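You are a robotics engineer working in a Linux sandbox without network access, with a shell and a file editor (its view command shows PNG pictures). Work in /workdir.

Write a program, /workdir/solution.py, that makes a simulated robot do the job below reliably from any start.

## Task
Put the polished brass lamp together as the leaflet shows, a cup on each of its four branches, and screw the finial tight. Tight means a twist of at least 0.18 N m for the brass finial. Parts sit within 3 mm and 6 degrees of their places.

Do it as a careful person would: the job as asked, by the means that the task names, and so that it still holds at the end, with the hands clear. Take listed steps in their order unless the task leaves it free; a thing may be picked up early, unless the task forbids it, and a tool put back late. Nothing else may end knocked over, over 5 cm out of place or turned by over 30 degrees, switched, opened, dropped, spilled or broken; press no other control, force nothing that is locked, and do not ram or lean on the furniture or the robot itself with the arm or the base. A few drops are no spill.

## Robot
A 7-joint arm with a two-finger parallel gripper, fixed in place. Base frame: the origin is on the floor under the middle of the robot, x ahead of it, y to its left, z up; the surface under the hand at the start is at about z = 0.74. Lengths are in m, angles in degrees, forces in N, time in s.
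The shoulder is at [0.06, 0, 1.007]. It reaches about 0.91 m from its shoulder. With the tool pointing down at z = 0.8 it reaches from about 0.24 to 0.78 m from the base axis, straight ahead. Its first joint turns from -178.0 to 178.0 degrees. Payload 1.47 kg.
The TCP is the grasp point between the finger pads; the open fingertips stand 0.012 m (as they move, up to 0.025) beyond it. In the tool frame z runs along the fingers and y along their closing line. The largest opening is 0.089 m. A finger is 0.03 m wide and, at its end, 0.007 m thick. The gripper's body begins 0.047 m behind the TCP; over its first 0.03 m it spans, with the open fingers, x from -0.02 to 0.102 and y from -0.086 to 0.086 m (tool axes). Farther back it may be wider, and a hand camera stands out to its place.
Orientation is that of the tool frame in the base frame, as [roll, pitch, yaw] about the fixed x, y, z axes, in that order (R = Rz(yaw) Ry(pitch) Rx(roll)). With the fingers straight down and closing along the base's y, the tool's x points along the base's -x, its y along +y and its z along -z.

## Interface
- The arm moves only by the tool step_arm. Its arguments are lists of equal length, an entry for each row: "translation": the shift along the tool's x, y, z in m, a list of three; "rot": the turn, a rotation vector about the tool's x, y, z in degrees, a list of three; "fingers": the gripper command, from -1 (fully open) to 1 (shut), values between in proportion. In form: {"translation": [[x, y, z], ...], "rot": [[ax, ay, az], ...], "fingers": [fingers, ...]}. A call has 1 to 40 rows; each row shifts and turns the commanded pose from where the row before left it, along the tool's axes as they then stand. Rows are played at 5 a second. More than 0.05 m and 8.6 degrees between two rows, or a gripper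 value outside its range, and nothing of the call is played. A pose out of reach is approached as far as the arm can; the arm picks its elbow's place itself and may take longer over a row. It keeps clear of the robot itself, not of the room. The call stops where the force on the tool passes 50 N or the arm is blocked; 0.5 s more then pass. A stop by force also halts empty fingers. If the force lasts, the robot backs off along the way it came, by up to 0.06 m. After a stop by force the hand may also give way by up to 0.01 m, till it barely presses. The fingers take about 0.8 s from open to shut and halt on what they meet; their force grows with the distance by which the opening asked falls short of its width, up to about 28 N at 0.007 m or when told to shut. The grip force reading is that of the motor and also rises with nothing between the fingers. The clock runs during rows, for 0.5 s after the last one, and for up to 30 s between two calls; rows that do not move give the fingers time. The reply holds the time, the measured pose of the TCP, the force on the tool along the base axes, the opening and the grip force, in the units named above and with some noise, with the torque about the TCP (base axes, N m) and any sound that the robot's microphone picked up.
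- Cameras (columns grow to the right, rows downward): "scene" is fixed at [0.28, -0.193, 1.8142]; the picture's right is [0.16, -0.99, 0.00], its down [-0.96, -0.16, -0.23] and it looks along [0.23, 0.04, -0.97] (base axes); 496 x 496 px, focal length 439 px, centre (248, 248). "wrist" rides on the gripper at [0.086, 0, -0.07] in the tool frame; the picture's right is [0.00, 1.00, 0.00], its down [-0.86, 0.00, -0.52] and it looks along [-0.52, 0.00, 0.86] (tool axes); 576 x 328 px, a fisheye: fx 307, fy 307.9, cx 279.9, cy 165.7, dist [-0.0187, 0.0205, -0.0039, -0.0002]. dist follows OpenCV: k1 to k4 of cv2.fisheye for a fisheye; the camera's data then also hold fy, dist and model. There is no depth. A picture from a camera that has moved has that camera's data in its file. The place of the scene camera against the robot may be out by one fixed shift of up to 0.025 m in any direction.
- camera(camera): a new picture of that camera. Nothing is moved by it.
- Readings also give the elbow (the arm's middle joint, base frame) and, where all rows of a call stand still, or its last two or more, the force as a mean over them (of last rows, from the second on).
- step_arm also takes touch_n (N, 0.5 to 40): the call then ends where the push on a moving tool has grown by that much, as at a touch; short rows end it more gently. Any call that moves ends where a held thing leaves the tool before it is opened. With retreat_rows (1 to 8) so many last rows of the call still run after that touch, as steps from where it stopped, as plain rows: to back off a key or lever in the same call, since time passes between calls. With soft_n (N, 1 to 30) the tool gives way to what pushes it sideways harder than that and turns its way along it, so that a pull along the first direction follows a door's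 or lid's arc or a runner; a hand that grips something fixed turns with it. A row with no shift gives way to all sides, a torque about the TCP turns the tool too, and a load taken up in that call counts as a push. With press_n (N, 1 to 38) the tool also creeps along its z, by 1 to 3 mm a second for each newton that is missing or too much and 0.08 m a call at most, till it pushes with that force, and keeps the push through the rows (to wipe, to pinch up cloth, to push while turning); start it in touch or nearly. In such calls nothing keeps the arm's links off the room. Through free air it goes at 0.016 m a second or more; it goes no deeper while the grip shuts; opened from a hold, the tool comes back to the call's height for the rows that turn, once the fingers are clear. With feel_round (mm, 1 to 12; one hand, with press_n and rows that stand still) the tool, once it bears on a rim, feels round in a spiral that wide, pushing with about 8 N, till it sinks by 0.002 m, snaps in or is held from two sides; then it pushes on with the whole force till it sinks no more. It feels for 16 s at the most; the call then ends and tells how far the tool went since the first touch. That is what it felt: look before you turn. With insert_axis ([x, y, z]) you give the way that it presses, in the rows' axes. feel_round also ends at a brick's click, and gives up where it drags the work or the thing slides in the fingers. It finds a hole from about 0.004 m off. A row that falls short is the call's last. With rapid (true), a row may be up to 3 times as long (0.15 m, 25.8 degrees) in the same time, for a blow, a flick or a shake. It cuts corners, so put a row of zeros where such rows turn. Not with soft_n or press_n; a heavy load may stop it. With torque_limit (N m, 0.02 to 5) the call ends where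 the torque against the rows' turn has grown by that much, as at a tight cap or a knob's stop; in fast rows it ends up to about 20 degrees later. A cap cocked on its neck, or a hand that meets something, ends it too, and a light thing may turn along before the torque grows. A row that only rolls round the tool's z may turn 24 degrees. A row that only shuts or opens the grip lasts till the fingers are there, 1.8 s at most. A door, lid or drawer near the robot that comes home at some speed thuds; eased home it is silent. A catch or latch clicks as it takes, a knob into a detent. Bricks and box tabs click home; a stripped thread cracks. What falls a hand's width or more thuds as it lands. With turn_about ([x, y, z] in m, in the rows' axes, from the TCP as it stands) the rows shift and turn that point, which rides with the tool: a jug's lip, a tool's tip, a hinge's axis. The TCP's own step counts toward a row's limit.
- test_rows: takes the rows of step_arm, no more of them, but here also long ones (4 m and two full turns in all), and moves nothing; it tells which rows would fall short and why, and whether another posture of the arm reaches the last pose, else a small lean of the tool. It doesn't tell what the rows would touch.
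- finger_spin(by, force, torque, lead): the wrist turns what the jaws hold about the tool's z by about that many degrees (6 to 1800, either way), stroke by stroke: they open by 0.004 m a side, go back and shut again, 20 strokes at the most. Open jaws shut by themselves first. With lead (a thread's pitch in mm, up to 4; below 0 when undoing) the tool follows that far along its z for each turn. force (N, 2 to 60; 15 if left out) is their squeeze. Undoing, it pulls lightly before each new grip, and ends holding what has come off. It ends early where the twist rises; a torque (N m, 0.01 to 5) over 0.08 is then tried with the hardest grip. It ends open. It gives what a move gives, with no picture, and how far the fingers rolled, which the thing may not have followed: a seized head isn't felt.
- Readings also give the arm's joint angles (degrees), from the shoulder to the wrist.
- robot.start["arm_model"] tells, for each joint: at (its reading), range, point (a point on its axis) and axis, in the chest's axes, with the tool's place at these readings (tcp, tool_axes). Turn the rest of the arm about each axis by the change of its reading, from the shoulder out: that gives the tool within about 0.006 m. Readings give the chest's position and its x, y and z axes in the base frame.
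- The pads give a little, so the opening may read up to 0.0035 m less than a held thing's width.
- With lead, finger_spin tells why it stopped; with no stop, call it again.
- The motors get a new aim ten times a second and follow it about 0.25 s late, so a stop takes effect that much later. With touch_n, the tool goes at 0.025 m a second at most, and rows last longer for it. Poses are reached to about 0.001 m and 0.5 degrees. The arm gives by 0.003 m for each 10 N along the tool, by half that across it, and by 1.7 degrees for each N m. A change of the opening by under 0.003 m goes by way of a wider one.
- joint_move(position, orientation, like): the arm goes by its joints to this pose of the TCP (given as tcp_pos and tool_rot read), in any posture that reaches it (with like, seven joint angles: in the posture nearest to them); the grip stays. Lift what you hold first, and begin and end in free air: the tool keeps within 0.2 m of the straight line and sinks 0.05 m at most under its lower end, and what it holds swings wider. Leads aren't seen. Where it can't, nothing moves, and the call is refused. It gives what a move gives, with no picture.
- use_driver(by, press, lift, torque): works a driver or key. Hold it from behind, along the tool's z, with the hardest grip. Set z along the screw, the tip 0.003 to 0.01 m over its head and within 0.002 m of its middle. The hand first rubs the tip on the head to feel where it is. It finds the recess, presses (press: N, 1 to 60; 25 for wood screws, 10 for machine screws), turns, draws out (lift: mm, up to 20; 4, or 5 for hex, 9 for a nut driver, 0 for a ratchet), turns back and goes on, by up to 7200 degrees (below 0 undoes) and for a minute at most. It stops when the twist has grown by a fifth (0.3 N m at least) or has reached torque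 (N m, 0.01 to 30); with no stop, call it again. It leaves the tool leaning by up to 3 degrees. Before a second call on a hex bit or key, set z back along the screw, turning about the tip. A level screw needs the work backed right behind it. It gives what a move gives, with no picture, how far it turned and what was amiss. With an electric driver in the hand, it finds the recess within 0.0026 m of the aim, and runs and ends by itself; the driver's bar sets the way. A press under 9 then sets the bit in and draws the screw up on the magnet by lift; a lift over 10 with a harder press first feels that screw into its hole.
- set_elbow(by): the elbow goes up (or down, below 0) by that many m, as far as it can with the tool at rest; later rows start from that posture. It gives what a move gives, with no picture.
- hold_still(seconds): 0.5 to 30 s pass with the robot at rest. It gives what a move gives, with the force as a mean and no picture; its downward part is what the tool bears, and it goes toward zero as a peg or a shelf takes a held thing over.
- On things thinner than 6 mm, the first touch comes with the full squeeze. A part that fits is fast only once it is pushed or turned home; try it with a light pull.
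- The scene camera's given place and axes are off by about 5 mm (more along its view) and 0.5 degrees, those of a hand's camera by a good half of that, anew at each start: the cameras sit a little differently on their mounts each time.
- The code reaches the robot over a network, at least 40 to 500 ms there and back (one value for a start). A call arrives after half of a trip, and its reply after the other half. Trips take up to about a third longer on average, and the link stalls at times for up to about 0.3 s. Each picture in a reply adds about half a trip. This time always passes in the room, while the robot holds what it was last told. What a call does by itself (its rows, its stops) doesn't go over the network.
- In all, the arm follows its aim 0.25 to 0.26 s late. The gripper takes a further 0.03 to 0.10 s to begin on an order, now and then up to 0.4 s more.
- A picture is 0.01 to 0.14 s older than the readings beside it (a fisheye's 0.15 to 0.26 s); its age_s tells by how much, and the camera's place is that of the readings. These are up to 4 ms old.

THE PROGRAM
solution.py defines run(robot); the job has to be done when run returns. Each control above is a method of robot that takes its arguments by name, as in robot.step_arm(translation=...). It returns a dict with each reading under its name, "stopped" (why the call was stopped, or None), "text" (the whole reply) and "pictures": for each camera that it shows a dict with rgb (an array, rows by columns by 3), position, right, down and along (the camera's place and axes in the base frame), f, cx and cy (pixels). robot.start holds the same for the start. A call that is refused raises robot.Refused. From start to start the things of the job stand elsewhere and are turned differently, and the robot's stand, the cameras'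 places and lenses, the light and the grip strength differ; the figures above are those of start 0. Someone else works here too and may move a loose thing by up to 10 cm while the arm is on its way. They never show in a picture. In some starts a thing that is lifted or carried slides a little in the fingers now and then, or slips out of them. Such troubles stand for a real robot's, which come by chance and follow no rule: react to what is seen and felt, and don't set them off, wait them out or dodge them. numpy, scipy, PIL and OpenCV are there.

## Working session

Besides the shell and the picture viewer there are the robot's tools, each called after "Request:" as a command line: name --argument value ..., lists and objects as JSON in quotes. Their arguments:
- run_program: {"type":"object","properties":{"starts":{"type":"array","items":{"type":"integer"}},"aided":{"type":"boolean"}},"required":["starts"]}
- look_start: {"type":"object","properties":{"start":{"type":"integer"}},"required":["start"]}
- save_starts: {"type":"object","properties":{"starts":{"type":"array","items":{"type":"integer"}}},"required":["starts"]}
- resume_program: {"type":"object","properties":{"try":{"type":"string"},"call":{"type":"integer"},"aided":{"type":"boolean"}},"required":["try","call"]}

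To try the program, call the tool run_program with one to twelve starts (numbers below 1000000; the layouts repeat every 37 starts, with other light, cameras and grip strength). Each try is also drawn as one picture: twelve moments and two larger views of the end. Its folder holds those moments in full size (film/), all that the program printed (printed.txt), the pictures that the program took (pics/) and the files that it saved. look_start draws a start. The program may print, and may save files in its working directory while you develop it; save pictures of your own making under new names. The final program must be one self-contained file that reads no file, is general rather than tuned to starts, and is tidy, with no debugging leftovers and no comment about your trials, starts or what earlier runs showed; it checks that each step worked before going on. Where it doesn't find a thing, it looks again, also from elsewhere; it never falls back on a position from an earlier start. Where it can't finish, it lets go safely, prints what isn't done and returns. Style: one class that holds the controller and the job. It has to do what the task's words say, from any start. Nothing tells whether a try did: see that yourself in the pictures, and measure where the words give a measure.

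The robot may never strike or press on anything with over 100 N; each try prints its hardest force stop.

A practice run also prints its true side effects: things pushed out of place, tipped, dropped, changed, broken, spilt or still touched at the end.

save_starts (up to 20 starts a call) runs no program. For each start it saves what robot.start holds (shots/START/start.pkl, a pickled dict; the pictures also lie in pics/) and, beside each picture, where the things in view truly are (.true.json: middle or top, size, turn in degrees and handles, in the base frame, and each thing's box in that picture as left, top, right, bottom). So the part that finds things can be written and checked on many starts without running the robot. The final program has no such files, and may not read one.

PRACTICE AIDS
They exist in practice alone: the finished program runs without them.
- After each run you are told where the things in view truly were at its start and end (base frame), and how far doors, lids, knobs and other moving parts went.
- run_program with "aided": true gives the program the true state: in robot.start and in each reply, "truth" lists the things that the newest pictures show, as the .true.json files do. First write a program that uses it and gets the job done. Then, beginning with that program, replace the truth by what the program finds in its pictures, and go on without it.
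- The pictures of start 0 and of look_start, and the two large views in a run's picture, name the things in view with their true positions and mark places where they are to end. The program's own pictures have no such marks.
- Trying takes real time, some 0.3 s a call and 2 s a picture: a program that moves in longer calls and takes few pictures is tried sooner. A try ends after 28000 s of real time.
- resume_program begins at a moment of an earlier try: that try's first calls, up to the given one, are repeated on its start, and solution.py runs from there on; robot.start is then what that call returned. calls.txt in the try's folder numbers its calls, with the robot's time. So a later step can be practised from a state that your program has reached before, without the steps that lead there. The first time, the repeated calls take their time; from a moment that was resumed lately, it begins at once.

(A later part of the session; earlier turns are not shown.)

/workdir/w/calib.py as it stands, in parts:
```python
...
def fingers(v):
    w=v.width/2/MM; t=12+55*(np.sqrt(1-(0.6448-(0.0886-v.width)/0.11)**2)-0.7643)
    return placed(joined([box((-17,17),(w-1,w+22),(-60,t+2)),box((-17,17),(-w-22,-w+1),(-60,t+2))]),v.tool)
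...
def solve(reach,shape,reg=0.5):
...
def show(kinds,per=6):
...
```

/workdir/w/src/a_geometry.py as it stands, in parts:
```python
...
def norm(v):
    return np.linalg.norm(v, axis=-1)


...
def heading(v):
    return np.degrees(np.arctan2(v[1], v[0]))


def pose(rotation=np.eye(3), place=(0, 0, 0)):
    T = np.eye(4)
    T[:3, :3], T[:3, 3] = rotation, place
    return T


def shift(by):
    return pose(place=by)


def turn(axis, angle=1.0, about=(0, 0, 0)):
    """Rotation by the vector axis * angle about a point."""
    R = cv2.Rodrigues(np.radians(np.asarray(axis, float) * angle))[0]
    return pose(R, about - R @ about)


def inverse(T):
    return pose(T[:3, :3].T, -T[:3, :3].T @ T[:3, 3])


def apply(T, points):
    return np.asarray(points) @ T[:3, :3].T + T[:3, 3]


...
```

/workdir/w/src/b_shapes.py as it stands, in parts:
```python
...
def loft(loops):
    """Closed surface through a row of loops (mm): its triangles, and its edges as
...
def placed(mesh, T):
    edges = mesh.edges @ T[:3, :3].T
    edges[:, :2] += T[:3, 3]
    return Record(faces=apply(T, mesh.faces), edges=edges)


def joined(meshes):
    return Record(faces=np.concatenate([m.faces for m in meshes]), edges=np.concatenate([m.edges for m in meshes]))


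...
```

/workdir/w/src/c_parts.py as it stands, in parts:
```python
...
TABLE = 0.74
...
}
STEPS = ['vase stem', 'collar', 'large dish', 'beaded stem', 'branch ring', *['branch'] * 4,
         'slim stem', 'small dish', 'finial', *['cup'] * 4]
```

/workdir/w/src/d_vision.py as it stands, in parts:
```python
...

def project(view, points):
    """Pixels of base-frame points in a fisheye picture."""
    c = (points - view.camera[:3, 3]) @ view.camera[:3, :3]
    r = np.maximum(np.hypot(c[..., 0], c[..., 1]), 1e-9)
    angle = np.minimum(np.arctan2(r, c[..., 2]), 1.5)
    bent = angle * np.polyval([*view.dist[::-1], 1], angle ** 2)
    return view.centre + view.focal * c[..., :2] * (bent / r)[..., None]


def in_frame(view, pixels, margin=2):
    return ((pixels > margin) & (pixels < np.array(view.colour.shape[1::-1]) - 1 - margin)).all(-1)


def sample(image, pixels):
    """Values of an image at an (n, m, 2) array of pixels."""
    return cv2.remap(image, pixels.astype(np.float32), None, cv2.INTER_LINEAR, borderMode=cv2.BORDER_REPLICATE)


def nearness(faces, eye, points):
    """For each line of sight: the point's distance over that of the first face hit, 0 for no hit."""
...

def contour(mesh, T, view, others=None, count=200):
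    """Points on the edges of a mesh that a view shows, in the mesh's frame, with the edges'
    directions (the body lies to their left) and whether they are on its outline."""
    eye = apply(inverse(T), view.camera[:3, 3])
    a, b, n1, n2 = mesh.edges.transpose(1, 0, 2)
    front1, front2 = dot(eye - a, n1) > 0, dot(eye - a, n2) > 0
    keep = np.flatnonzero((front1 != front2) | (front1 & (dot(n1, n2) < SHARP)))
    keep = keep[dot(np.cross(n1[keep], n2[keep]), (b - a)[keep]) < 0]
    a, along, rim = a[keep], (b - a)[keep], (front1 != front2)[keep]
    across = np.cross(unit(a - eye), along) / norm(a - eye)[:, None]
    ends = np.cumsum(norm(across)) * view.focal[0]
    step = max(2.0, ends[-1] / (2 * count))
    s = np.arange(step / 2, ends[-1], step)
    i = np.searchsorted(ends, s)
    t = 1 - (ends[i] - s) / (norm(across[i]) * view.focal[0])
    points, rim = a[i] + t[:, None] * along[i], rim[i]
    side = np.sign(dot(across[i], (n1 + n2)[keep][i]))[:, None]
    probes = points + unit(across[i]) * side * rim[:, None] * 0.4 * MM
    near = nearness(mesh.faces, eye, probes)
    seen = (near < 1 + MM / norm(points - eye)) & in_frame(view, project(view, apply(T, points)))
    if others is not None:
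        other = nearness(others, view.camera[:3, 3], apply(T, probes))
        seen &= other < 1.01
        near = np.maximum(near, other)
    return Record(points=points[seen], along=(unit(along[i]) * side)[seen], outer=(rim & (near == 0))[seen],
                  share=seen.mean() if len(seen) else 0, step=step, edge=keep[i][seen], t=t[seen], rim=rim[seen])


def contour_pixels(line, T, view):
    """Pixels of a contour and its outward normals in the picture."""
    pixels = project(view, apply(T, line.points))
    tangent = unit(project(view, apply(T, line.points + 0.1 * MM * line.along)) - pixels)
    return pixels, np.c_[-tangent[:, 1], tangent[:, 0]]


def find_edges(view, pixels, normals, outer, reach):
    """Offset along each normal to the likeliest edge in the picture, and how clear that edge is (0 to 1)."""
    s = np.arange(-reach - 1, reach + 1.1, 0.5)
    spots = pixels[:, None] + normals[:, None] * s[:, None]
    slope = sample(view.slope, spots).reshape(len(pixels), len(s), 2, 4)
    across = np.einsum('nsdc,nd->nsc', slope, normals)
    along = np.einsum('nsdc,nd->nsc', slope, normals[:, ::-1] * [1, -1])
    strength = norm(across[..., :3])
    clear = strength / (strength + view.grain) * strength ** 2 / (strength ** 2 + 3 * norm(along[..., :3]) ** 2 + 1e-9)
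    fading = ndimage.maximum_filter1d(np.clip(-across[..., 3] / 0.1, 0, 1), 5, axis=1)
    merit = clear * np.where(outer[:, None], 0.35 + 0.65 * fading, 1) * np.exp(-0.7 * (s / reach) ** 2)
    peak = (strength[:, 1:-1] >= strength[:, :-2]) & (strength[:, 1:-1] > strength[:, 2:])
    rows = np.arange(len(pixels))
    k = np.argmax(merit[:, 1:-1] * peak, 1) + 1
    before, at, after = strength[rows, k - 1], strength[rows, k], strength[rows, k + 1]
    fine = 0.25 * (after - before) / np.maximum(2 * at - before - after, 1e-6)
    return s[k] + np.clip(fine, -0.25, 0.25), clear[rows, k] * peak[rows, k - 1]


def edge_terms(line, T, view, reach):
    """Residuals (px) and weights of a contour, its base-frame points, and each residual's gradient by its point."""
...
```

View /workdir/w/m0.png

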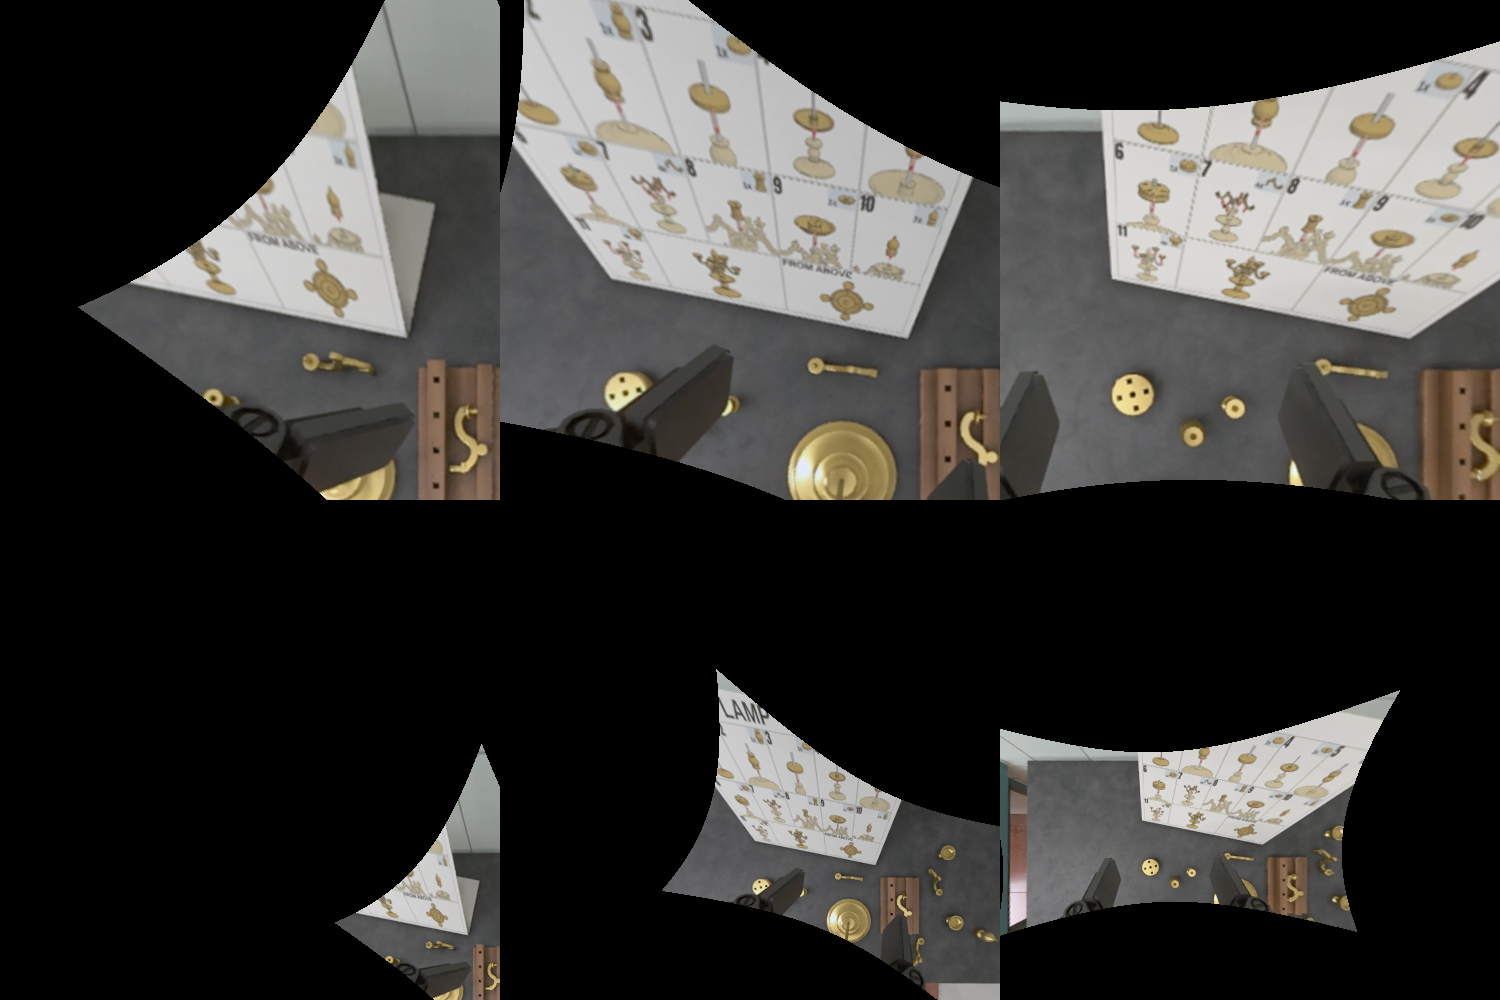

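```bash
cd /workdir; python - <<'E'
s=open('w/src/c_parts.py').read()
s=s.replace('''STEPS = [''','''RACK = joined([box((-65, 65), (-95, 95), (0, 10)), box((-42, -18), (-95, 95), (9, 32)), box((23, 43), (-95, 95), (9, 17))])
LEAFLET = loft([[(0, y, 0), (96, y, 268), (192, y, 0)] for y in (-211, 211)])
STEPS = [''')
open('w/src/c_parts.py','w').write(s)
s=open('w/src/d_vision.py').read()
s=s.replace('''def project(view, points):''','''def table_colour(pictures):
    """Colour of the grey table, the commonest dark and dull thing in view."""
    pixels = np.concatenate([cv2.blur(p['rgb'], (5, 5))[:200:4, ::4].reshape(-1, 3) for p in pictures]).astype(float)
    light = pixels.mean(1)
    return np.median(pixels[(np.ptp(pixels, axis=1) < 0.4 * light) & (light < np.median(light))], 0)


def make_view(picture, grey, fingers):
    """A hand-camera picture with its colours balanced and sorted by material, and the fingers' mesh in it."""
    colour = cv2.GaussianBlur((picture['rgb'] * grey.mean() / grey).astype(np.float32), (0, 0), 0.7)
    red, green, blue = colour.transpose(2, 0, 1)
    light = colour.mean(2) / np.float32(grey.mean())
    brass = np.clip(((green - 0.4 * red - 0.6 * blue) / (green + 20) - 0.04) / 0.12, 0, 1) * (red > 0.9 * green)
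    wood = np.clip(((red - green) / (red + 20) - 0.07) / 0.06, 0, 1) * (1 - brass)
    paper = np.clip((light - 1.7) / 0.4, 0, 1) * (1 - wood)
    layers = np.dstack([colour, brass])
    slope = np.dstack([cv2.Scharr(layers, -1, 1, 0, scale=1 / 32), cv2.Scharr(layers, -1, 0, 1, scale=1 / 32)])
    axes = Rotation.from_matrix(np.transpose([picture['right'], picture['down'], picture['along']])).as_matrix()
    view = Record(given=pose(axes, picture['position']), lens=np.array([picture['f'], picture['fy']]),
                  centre=np.array([picture['cx'], picture['cy']]), dist=picture['dist'], fingers=fingers.faces,
                  brass=brass, wood=wood, paper=paper, slope=slope, free=np.ones_like(brass))
    set_mount(view, np.zeros(7))
    cover(view, fingers, 3)
    return view


def set_mount(view, mount):
    """Correct a view for the camera's shift, turn (radians) and relative error of focal length."""
    view.camera = view.given @ shift(mount[:3]) @ turn(np.degrees(mount[3:6]))
    view.focal = view.lens * (1 + mount[6])


def silhouette(view, mesh, margin=0):
    """Mask of the pixels that a mesh covers, grown by a margin."""
    mask = np.zeros(view.brass.shape, np.uint8)
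    w = np.linspace(0, 1, 6)[:-1, None, None, None]
    rims = (mesh.faces * (1 - w) + np.roll(mesh.faces, -1, 1) * w).transpose(1, 2, 0, 3).reshape(len(mesh.faces), -1, 3)
    for rim in np.round(project(view, rims) * 4).astype(np.int32):
        cv2.fillPoly(mask, [rim], 1, shift=2)
    return cv2.dilate(mask, np.ones((2 * margin + 1,) * 2, np.uint8))


def cover(view, mesh, margin=2):
    """Mark the pixels of a mesh as accounted for."""
    view.free = view.free * (1 - silhouette(view, mesh, margin))


def project(view, points):''')
s=s.replace("view.colour.shape[1::-1]","view.brass.shape[::-1]")
s=s.replace('''    """Values of an image at an (n, m, 2) array of pixels."""
    return cv2.remap(image, pixels.astype(np.float32), None, cv2.INTER_LINEAR, borderMode=cv2.BORDER_REPLICATE)''','''    """Values of an image at an (n, m, 2) array of pixels, 0 outside it."""
    return cv2.remap(image, pixels.astype(np.float32), None, cv2.INTER_LINEAR)''')
s=s.replace("< SHARP)","< 0.55)").replace("view.grain","4")
s=s.replace('''    if others is not None:
        other = nearness(others, view.camera[:3, 3], apply(T, probes))
        seen &= other < 1.01
        near = np.maximum(near, other)
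''','''    other = nearness(np.concatenate([view.fingers, *others]), view.camera[:3, 3], apply(T, probes))
    seen &= other < 1.01
    near = np.maximum(near, other)
''').replace("others=None, count","others=(), count")
s=s.rstrip()+'''


def fit(mesh, T, views, slack, reaches=(8, 5, 3, 2), others=(), axes=np.eye(3), pivot=None):
    """Move a mesh onto the edges that the views show. The slack tells how far its pose may be out:
    three shifts (mm) and three turns about the given axes through the pivot."""
    prior = 1 / np.r_[np.multiply(slack[:3], MM), np.radians(slack[3:])] ** 2
    pivot = mesh.faces.mean((0, 1)) if pivot is None else pivot
    moved = np.zeros(6)
    for reach in reaches:
        centre = apply(T, pivot)
        H, g = np.diag(prior), -prior * moved
        for view in views:
            line = contour(mesh, T, view, others)
            if len(line.points) > 5:
                e = edge_terms(line, T, view, reach)
                J = np.c_[e.gradient @ axes, np.cross(e.points - centre, e.gradient) @ axes]
                H, g = H + J.T @ (J * e.weight[:, None]), g + J.T @ (e.weight * e.offset)
        step = np.linalg.solve(H, g)
        moved += step
        T = shift(axes @ step[:3]) @ turn(axes @ np.degrees(step[3:]), 1, centre) @ T
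    return T


def agreement(mesh, T, views, others=()):
    """How well the views bear out a brass mesh at a pose (0 to 1), and how many points of its edges they show."""
    marks = []
    for view in views:
        line = contour(mesh, T, view, others)
        if len(line.points) > 5:
            pixels, normals = contour_pixels(line, T, view)
            offset, clear = find_edges(view, pixels, normals, line.outer, 3)
            inside = sample(view.brass, pixels[:, None] - normals[:, None] * [[1.5], [3]]).max(1)
            marks.append(clear * np.exp(-(offset / 1.2) ** 2) * (0.3 + 0.7 * inside))
    marks = np.concatenate(marks + [[]])
    return marks.sum() / (len(marks) + 5), len(marks)


def calibrate(mount, sightings, reach):
    """One step of the joint fit of the camera's mount and the places of things that stand on the table.
    Sightings pair each such thing with the views that show it."""
    prior = 1 / np.array([3 * MM] * 3 + [0.006] * 3 + [0.006]) ** 2
    H = np.diag(np.r_[prior, np.full(2 * len(sightings), 1 / 0.01 ** 2)])
    g = np.r_[-prior * mount, np.zeros(2 * len(sightings))]
    for k, (part, views) in enumerate(sightings):
        index = np.r_[:7, 7 + 2 * k, 8 + 2 * k]
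        for view in views:
            set_mount(view, mount)
            line = contour(part.kind.mesh, part.pose, view)
            if len(line.points) > 5:
                e = edge_terms(line, part.pose, view, reach)
                pixels, normals = contour_pixels(line, part.pose, view)
                R, eye = view.camera[:3, :3], view.camera[:3, 3]
                J = np.c_[-e.gradient @ R, -np.cross(e.points - eye, e.gradient) @ R,
                          dot(pixels - view.centre, normals), e.gradient[:, :2]]
                H[np.ix_(index, index)] += J.T @ (J * e.weight[:, None])
                g[index] += J.T @ (e.weight * e.offset)
    step = np.linalg.solve(H, g)
    for (part, _), by in zip(sightings, step[7:].reshape(-1, 2)):
        part.pose = shift([*by, 0]) @ part.pose
    return mount + step[:7]

'''
open('w/src/d_vision.py','w').write(s)
E
cat > w/src/e_search.py <<'E'
# ---------------------------------------------------------------- finding things

def level_grid(xs, ys, z):
    return np.stack(np.broadcast_arrays(xs[:, None], ys[None], z), -1)


def overhead(views, material, grid):
    """Share of the views that show a material at each point of a grid."""
    total, weights = 0, 0
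    for view in views:
        pixels = project(view, grid)
        weight = sample(view.free, pixels) * np.exp(-(norm(grid - view.camera[:3, 3]) / 0.6) ** 4)
        total, weights = total + weight * sample(getattr(view, material), pixels), weights + weight
    return total / (weights + 0.05)


def find_fixture(views, material, mesh, footprint):
    """Pose of the rack or the leaflet, from a rectangle (mm) of its material with bare table around it."""
    xs, ys, cell = np.arange(0.1, 1.3, 0.005), np.arange(-0.9, 0.9, 0.005), 0.005
    image = (2 * overhead(views, material, level_grid(xs, ys, TABLE + 0.005)) - 1).astype(np.float32)
    (x0, x1), (y0, y1) = np.multiply(footprint, MM)
    half = int(np.hypot(x1, y1) / cell) + 8
    local = level_grid(*[np.arange(-half, half + 1) * cell] * 2, 0)
    found = []
    for yaw in range(0, 360, 4):
        x, y, _ = apply(turn(Z, -yaw), local).transpose(2, 0, 1)
        gap = np.maximum(np.maximum(x0 - x, x - x1), np.maximum(y0 - y, y - y1))
        template = ((-0.03 < gap) & (gap < 0)) * 1.0 - ((0 < gap) & (gap < 0.03) & (x < x1))
        score = cv2.filter2D(image, -1, template.astype(np.float32), borderType=cv2.BORDER_REPLICATE)
        i, j = np.unravel_index(score.argmax(), score.shape)
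        found.append((score[i, j], shift([xs[i], ys[j], TABLE]) @ turn(Z, yaw)))
    return max(found, key=lambda f: f[0])[1]


def best_views(views, point, count=4):
    """The nearest views in which a point and its surroundings are not hidden."""
    ring = point + np.array([[0, 0, 0], X, -X, Y, -Y]) * 0.025
    merit = np.array([sample(v.free, project(v, ring)[None]).mean() / norm(v.camera[:3, 3] - point) ** 2 for v in views])
    return [views[i] for i in np.argsort(-merit)[:count] if merit[i] > 0.3 * merit.max()]


def rough_poses(kind, rests, views, seed, window=18, cell=2 * MM):
    """For each rest, the pose near a seed in which a kind's silhouettes cover the most brass and the least else."""
    half = int(kind.footprint / cell) + 12
    span = np.arange(-half - window, half + window + 1) * cell
    grid = level_grid(seed[0] + span, seed[1] + span, seed[2])
    images = [sample(v.free * (2 * v.brass - 1), project(v, grid)) for v in views]
    results = []
    for rest in rests:
        best = (-np.inf, None)
        upright = kind.round and abs(rest[2, 2]) > 0.99
        for yaw in [0] if upright else range(0, 360, 20 if kind.round else 10):
            T = shift([*seed[:2], TABLE]) @ turn(Z, yaw) @ rest
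            points, maps = apply(T, kind.points), []
            for view, image in zip(views, images):
                eye = view.camera[:3, 3]
                shadow = eye[:2] + (points[:, :2] - eye[:2]) * ((seed[2] - eye[2]) / (points[:, 2:] - eye[2]))
                cells = np.round((shadow - seed[:2]) / cell).astype(int) + half
                template = np.zeros((2 * half + 1,) * 2, np.float32)
                template[tuple(cells[((cells >= 0) & (cells <= 2 * half)).all(1)].T)] = 1
                maps.append((cv2.matchTemplate(image, template, cv2.TM_CCORR), (seed - eye)[:2] / (eye - seed)[2] / cell))
            for rise in kind.rises:
                score = sum(ndimage.shift(m, -slant * rise, order=1, cval=-1e3) for m, slant in maps) / len(maps)
                at = np.unravel_index(score.argmax(), score.shape)
                if score[at] > best[0]:
                    best = (score[at], shift([*(np.array(at) - window) * cell, rise]) @ T)
        results.append(best)
    return results
E
cat > w/dev.py <<'E'
import pickle,glob,sys,os,json
for f in sorted(glob.glob('/workdir/w/src/[a-f]_*.py')): exec(compile(open(f).read(),f,'exec'))
from PIL import Image
np.set_printoptions(precision=4,suppress=True,linewidth=170)
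CAM=pose(np.array([[0,1,0],[-0.856,0,-0.517],[-0.517,0,0.856]]).T,[0.0863,0,-0.0703])
def picture(f):
    p=json.load(open(f[:-4]+'.json')); p['rgb']=np.array(Image.open(f).convert('RGB')); p['file']=f; return p
def pictures(run): return [picture(f) for f in sorted(glob.glob(f'/workdir/runs/{run}/pics/*_wrist.png'))]
def views_of(pics,width=0.0886,grey=None):
    grey=table_colour(pics) if grey is None else grey; out=[]
    for p in pics:
        tool=pose(np.transpose([p['right'],p['down'],p['along']]),p['position'])@inverse(CAM)
        v=make_view(p,grey,placed(finger_mesh(width),tool)); v.rgb=p['rgb']; v.tool=tool; v.file=p['file']; out.append(v)
    return out
def truth(start): return json.load(open(f'/workdir/shots/{start%37}/pics/000_scene.true.json'))['things']
def overlay(view,items,zoom=3,size=(130,110),at=None):
    im=np.ascontiguousarray(view.rgb[...,::-1]); im=(255*(im/255.)**0.8).astype(np.uint8)
    px=[contour_pixels(l,T,view)[0] for l,T in items]
    c=np.concatenate(px); c=(c.min(0)+c.max(0))/2 if at is None else at
    o=c-np.array(size)/2
    M=np.array([[zoom,0,-o[0]*zoom],[0,zoom,-o[1]*zoom]],float)
    im=cv2.warpAffine(im,M,(int(size[0]*zoom),int(size[1]*zoom)),flags=cv2.INTER_CUBIC)
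    for (l,T),p in zip(items,px):
        for q,k in zip((p-o)*zoom,l.outer): cv2.circle(im,(int(q[0]*8),int(q[1]*8)),8,(0,255,0) if k else (255,0,255),-1,cv2.LINE_AA,3)
    return im
def whole(view,things,zoom=1.0):
    items=[(contour(m,T,view),T) for m,T in things]; items=[i for i in items if len(i[0].points)]
    if not items: return cv2.resize(np.ascontiguousarray(view.rgb[...,::-1]),None,fx=zoom,fy=zoom)
    return overlay(view,items,zoom,(576,328),np.array([288,164]))
def sheet(ims,cols,out='/workdir/w/m0.png'):
    ims=list(ims)
    while len(ims)%cols: ims.append(ims[0]*0)
    cv2.imwrite(out,np.vstack([np.hstack(ims[i:i+cols]) for i in range(0,len(ims),cols)]))
E
cat > w/src/f_arm.py <<'E'
# ---------------------------------------------------------------- the hand and the arm

OPEN = 0.0886


def fingertip(width):
    """How far the fingertips stand beyond the TCP at an opening."""
    return 0.012 + 0.055 * (np.sqrt(1 - (0.6448 - (OPEN - width) / 0.11) ** 2) - 0.7643)


def finger_mesh(width):
    y, z = width / 2 / MM, fingertip(width) / MM
    finger = loft([[(-15.5, y, h), (15.5, y, h), (15.5, y + thick, h), (-15.5, y + thick, h)]
                   for h, thick in [(z - 65, 32), (z - 38, 18), (z - 22, 12), (z - 18, 7.5), (z - 1, 7)]])
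    return joined([finger, placed(finger, turn(Z, 180))])
E
cat > /tmp/t.py <<'E'
exec(open('/workdir/w/dev.py').read())
ims=[]
for s in (2,13,26,10):
    t=time.time(); V=views_of(pictures(f'011_start{s}')[1:]); print(time.time()-t,table_colour(pictures(f'011_start{s}')[1:]))
    L=find_fixture(V,'paper',LEAFLET,((0,100),(-211,211))); R=find_fixture(V,'wood',RACK,((-65,65),(-95,95))); print(time.time()-t,L[:2,3],heading(L[:,0]),R[:2,3],heading(R[:,0]))
    g=level_grid(np.arange(1.1,0.05,-0.003),np.arange(0.8,-0.8,-0.003),0.75)
    ims.append((np.dstack([overhead(V,m,g) for m in ('paper','brass','wood')])*255).astype(np.uint8))
    v=V[7]; im=whole(v,[(LEAFLET,L),(RACK,R)]); im[v.free==0]//=2; im[v.free==0,0]+=60
    ims.append(cv2.resize(im,ims[0].shape[1::-1]))
    if s==2: ims.append(cv2.resize(np.ascontiguousarray((np.dstack([v.paper,v.brass,v.wood])*255).astype(np.uint8)),ims[0].shape[1::-1]))
sheet(ims,3)
E
python /tmp/t.py
```

```text
0.6963040828704834 [60. 56. 48.]
3.11881160736084 [ 0.715 -0.115] -12.000000000000032 [ 0.54 -0.4 ] -87.99999999999999
0.9279580116271973 [64. 60. 58.]
3.4708340167999268 [ 0.665 -0.055] -4.000000000000019 [ 0.49  -0.205] 92.0
0.5511605739593506 [52. 56. 57.]
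2.9437901973724365 [0.735 0.15 ] -4.000000000000019 [0.54 0.06] -87.99999999999999
0.5918705463409424 [47. 46. 46.]
3.200667381286621 [0.655 0.54 ] 44.0 [0.605 0.325] 128.0
```

View /workdir/w/m0.png

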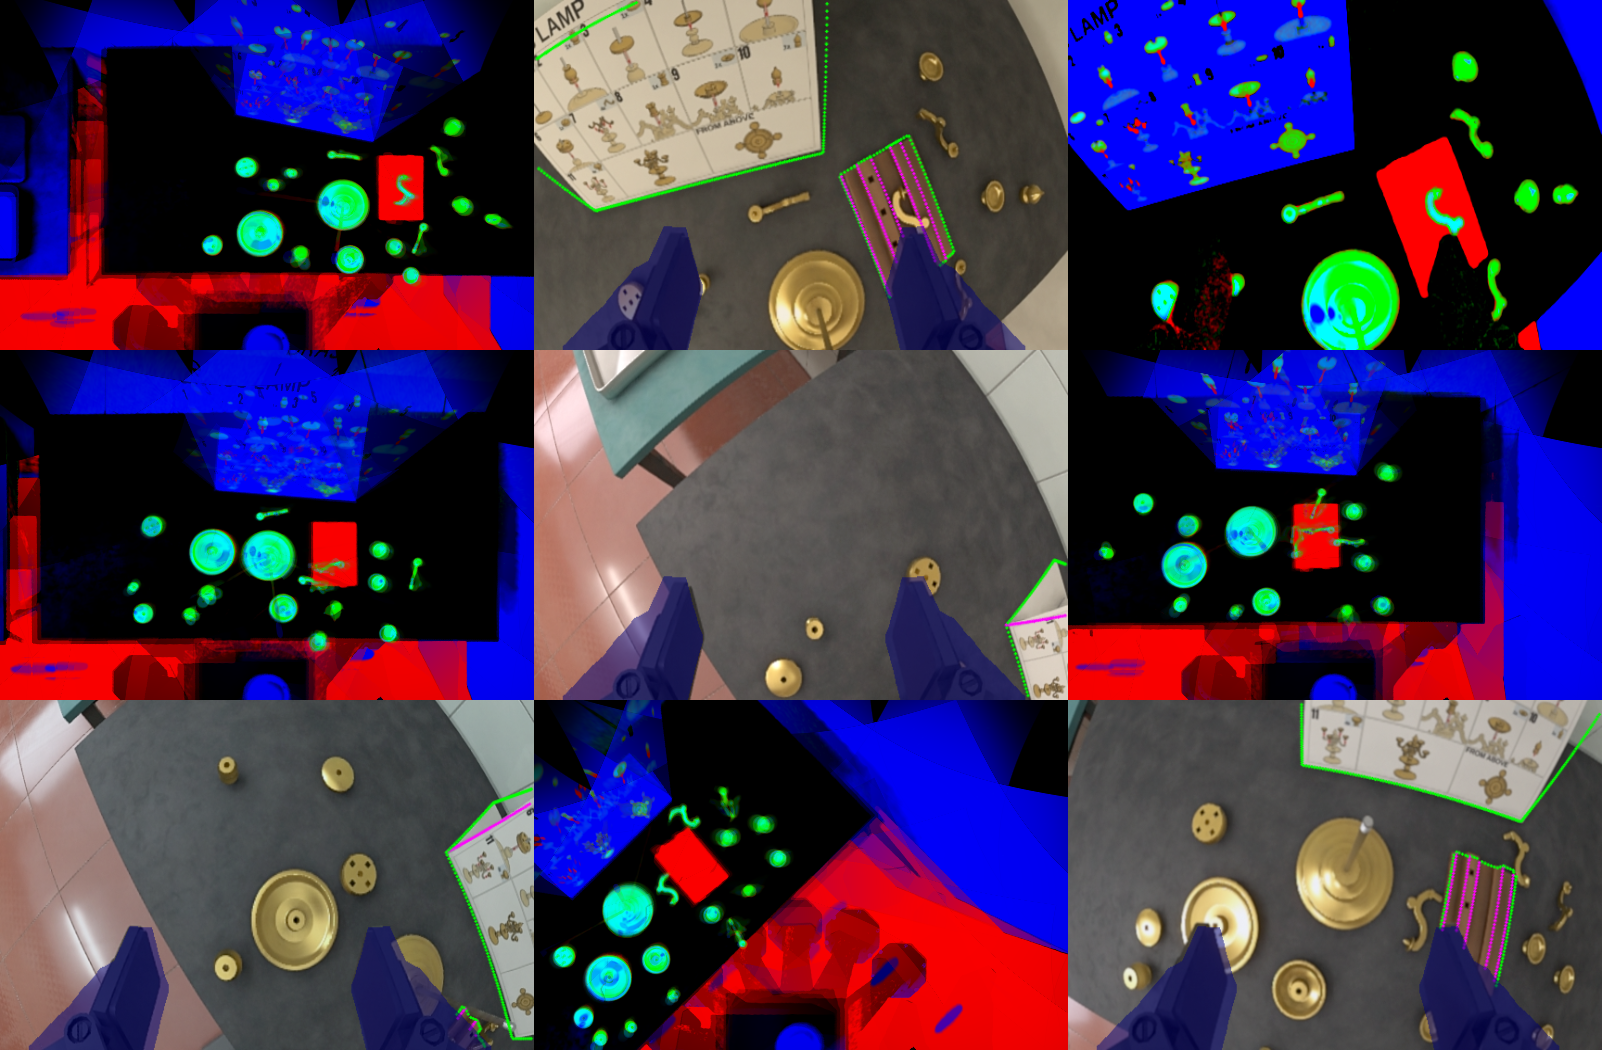

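```bash
cd /workdir; sed -i 's/\[(z - 65, 32), (z - 38, 18), (z - 22, 12), (z - 18, 7.5), (z - 1, 7)\]/[(z - 65, 24), (z - 42, 13), (z - 22, 11), (z - 18, 7), (z - 1, 6.5)]/' w/src/f_arm.py
cat > /tmp/t.py <<'E'
exec(open('/workdir/w/dev.py').read())
def rack(q): return joined([box((-q[0],q[0]),(-q[1],q[1]),(0,q[2])),box((q[3],q[4]),(-q[1],q[1]),(q[2]-1,q[5])),box((q[6],q[7]),(-q[1],q[1]),(q[2]-1,q[8]))])
def leaf(q): return loft([[(0,y,0),(q[1],y,q[2]),(q[3],y,0)] for y in (-q[0],q[0])])
S={s:views_of(pictures(f'011_start{s}')[1:]) for s in (2,13,26,10)}
def edge_score(m,T,V):
    o=[]
    for v in V:
        l=contour(m,T,v)
        if len(l.points)>5: e=edge_terms(l,T,v,3); o.append(e.clear*np.exp(-(e.offset/1.2)**2))
    return np.concatenate(o).mean()
def bundle(build,q,inst,reaches):
    q=np.array(q,float); q0=q.copy()
    for reach in reaches:
        n=len(q)+3*len(inst); H=np.eye(n)*1e-2; g=np.zeros(n); M=build(q); res=[]
        D=np.array([(build(q+0.01*e).edges[:,:2]-M.edges[:,:2])/0.01 for e in np.eye(len(q))])
        for k,s in enumerate(inst):
            T=inst[s]
            for v in S[s]:
                if norm(v.camera[:3,3]-T[:3,3])>0.55: continue
                l=contour(M,T,v)
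                if len(l.points)<10: continue
                e=edge_terms(l,T,v,reach); d=D[:,l.edge]; d=d[:,:,0]*(1-l.t)[None,:,None]+d[:,:,1]*l.t[None,:,None]
                J=np.c_[dot(d,(e.gradient@T[:3,:3])[None]).T,e.gradient[:,:2],np.cross(e.points-T[:3,3],e.gradient)[:,2]]; ii=np.r_[np.arange(len(q)),len(q)+3*k+np.arange(3)]
                H[np.ix_(ii,ii)]+=J.T@(J*e.weight[:,None]); g[ii]+=J.T@(e.weight*e.offset); res.append(np.abs(e.offset[e.clear>.5]))
        x=np.linalg.solve(H,g); q+=x[:len(q)]
        for k,s in enumerate(inst): d=x[len(q)+3*k:][:3]; inst[s]=shift([*d[:2],0])@turn(Z,np.degrees(d[2]),inst[s][:3,3])@inst[s]
    print(q.round(1),np.median(np.concatenate(res)),[(T[:2,3],round(heading(T[:,0]),1)) for T in inst.values()]); return q
R={};L={}
for s,V in S.items():
    T=find_fixture(V,'wood',RACK,((-65,65),(-95,95))); B=best_views(V,T[:3,3])
    c=[fit(RACK,T@turn(Z,a),B,(10,10,.01,.01,.01,4),(8,5,3)) for a in (0,180)]; sc=[edge_score(RACK,t,B) for t in c]; print(s,np.round(sc,2)); R[s]=c[np.argmax(sc)]
    L[s]=find_fixture(V,'paper',LEAFLET,((0,100),(-211,211)))
qr=bundle(rack,[65,95,10,-42,-18,32,23,43,17],R,(4,4,3,3,2,2,2))
ql=bundle(leaf,[211,96,285,192],L,(12,10,8,6,4,3,3))
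ims=[]
for s,V in S.items():
    v=best_views(V,R[s][:3,3])[1]; ims.append(overlay(v,[(contour(rack(qr),R[s],v),R[s])],2,(288,164)))
    v=best_views(V,apply(L[s],[0.09,0,0.22]))[0]; ims.append(whole(v,[(leaf(ql),L[s])]))
sheet(ims,4)
E
python /tmp/t.py
```

```text
2 [0.36 0.38]
13 [0.33 0.32]
26 [0.38 0.26]
10 [0.23 0.33]
[ 64.7  95.2   7.4 -44.1 -21.7  29.3  19.1  40.9  15.5] 0.7068302732792444 [(array([ 0.5376, -0.4018]), np.float64(89.8)), (array([ 0.4878, -0.2022]), np.float64(90.1)), (array([0.5428, 0.0581]), np.float64(-88.8)), (array([0.6035, 0.3296]), np.float64(-50.2))]
[211.  130.6 240.6 192. ] 0.5097789183891389 [(array([ 0.7186, -0.1131]), np.float64(-11.4)), (array([ 0.6646, -0.0565]), np.float64(-4.5)), (array([0.7391, 0.147 ]), np.float64(-3.1)), (array([0.6574, 0.5404]), np.float64(43.9))]Traceback (most recent call last):
  File "/tmp/t.py", line 38, in <module>
    v=best_views(V,apply(L[s],[0.09,0,0.22]))[0]; ims.append(whole(v,[(leaf(ql),L[s])]))
      ~~~~~~~~~~~~~~~~~~~~~~~~~~~~~~~~~~~~~~~^^^
IndexError: list index out of range
```

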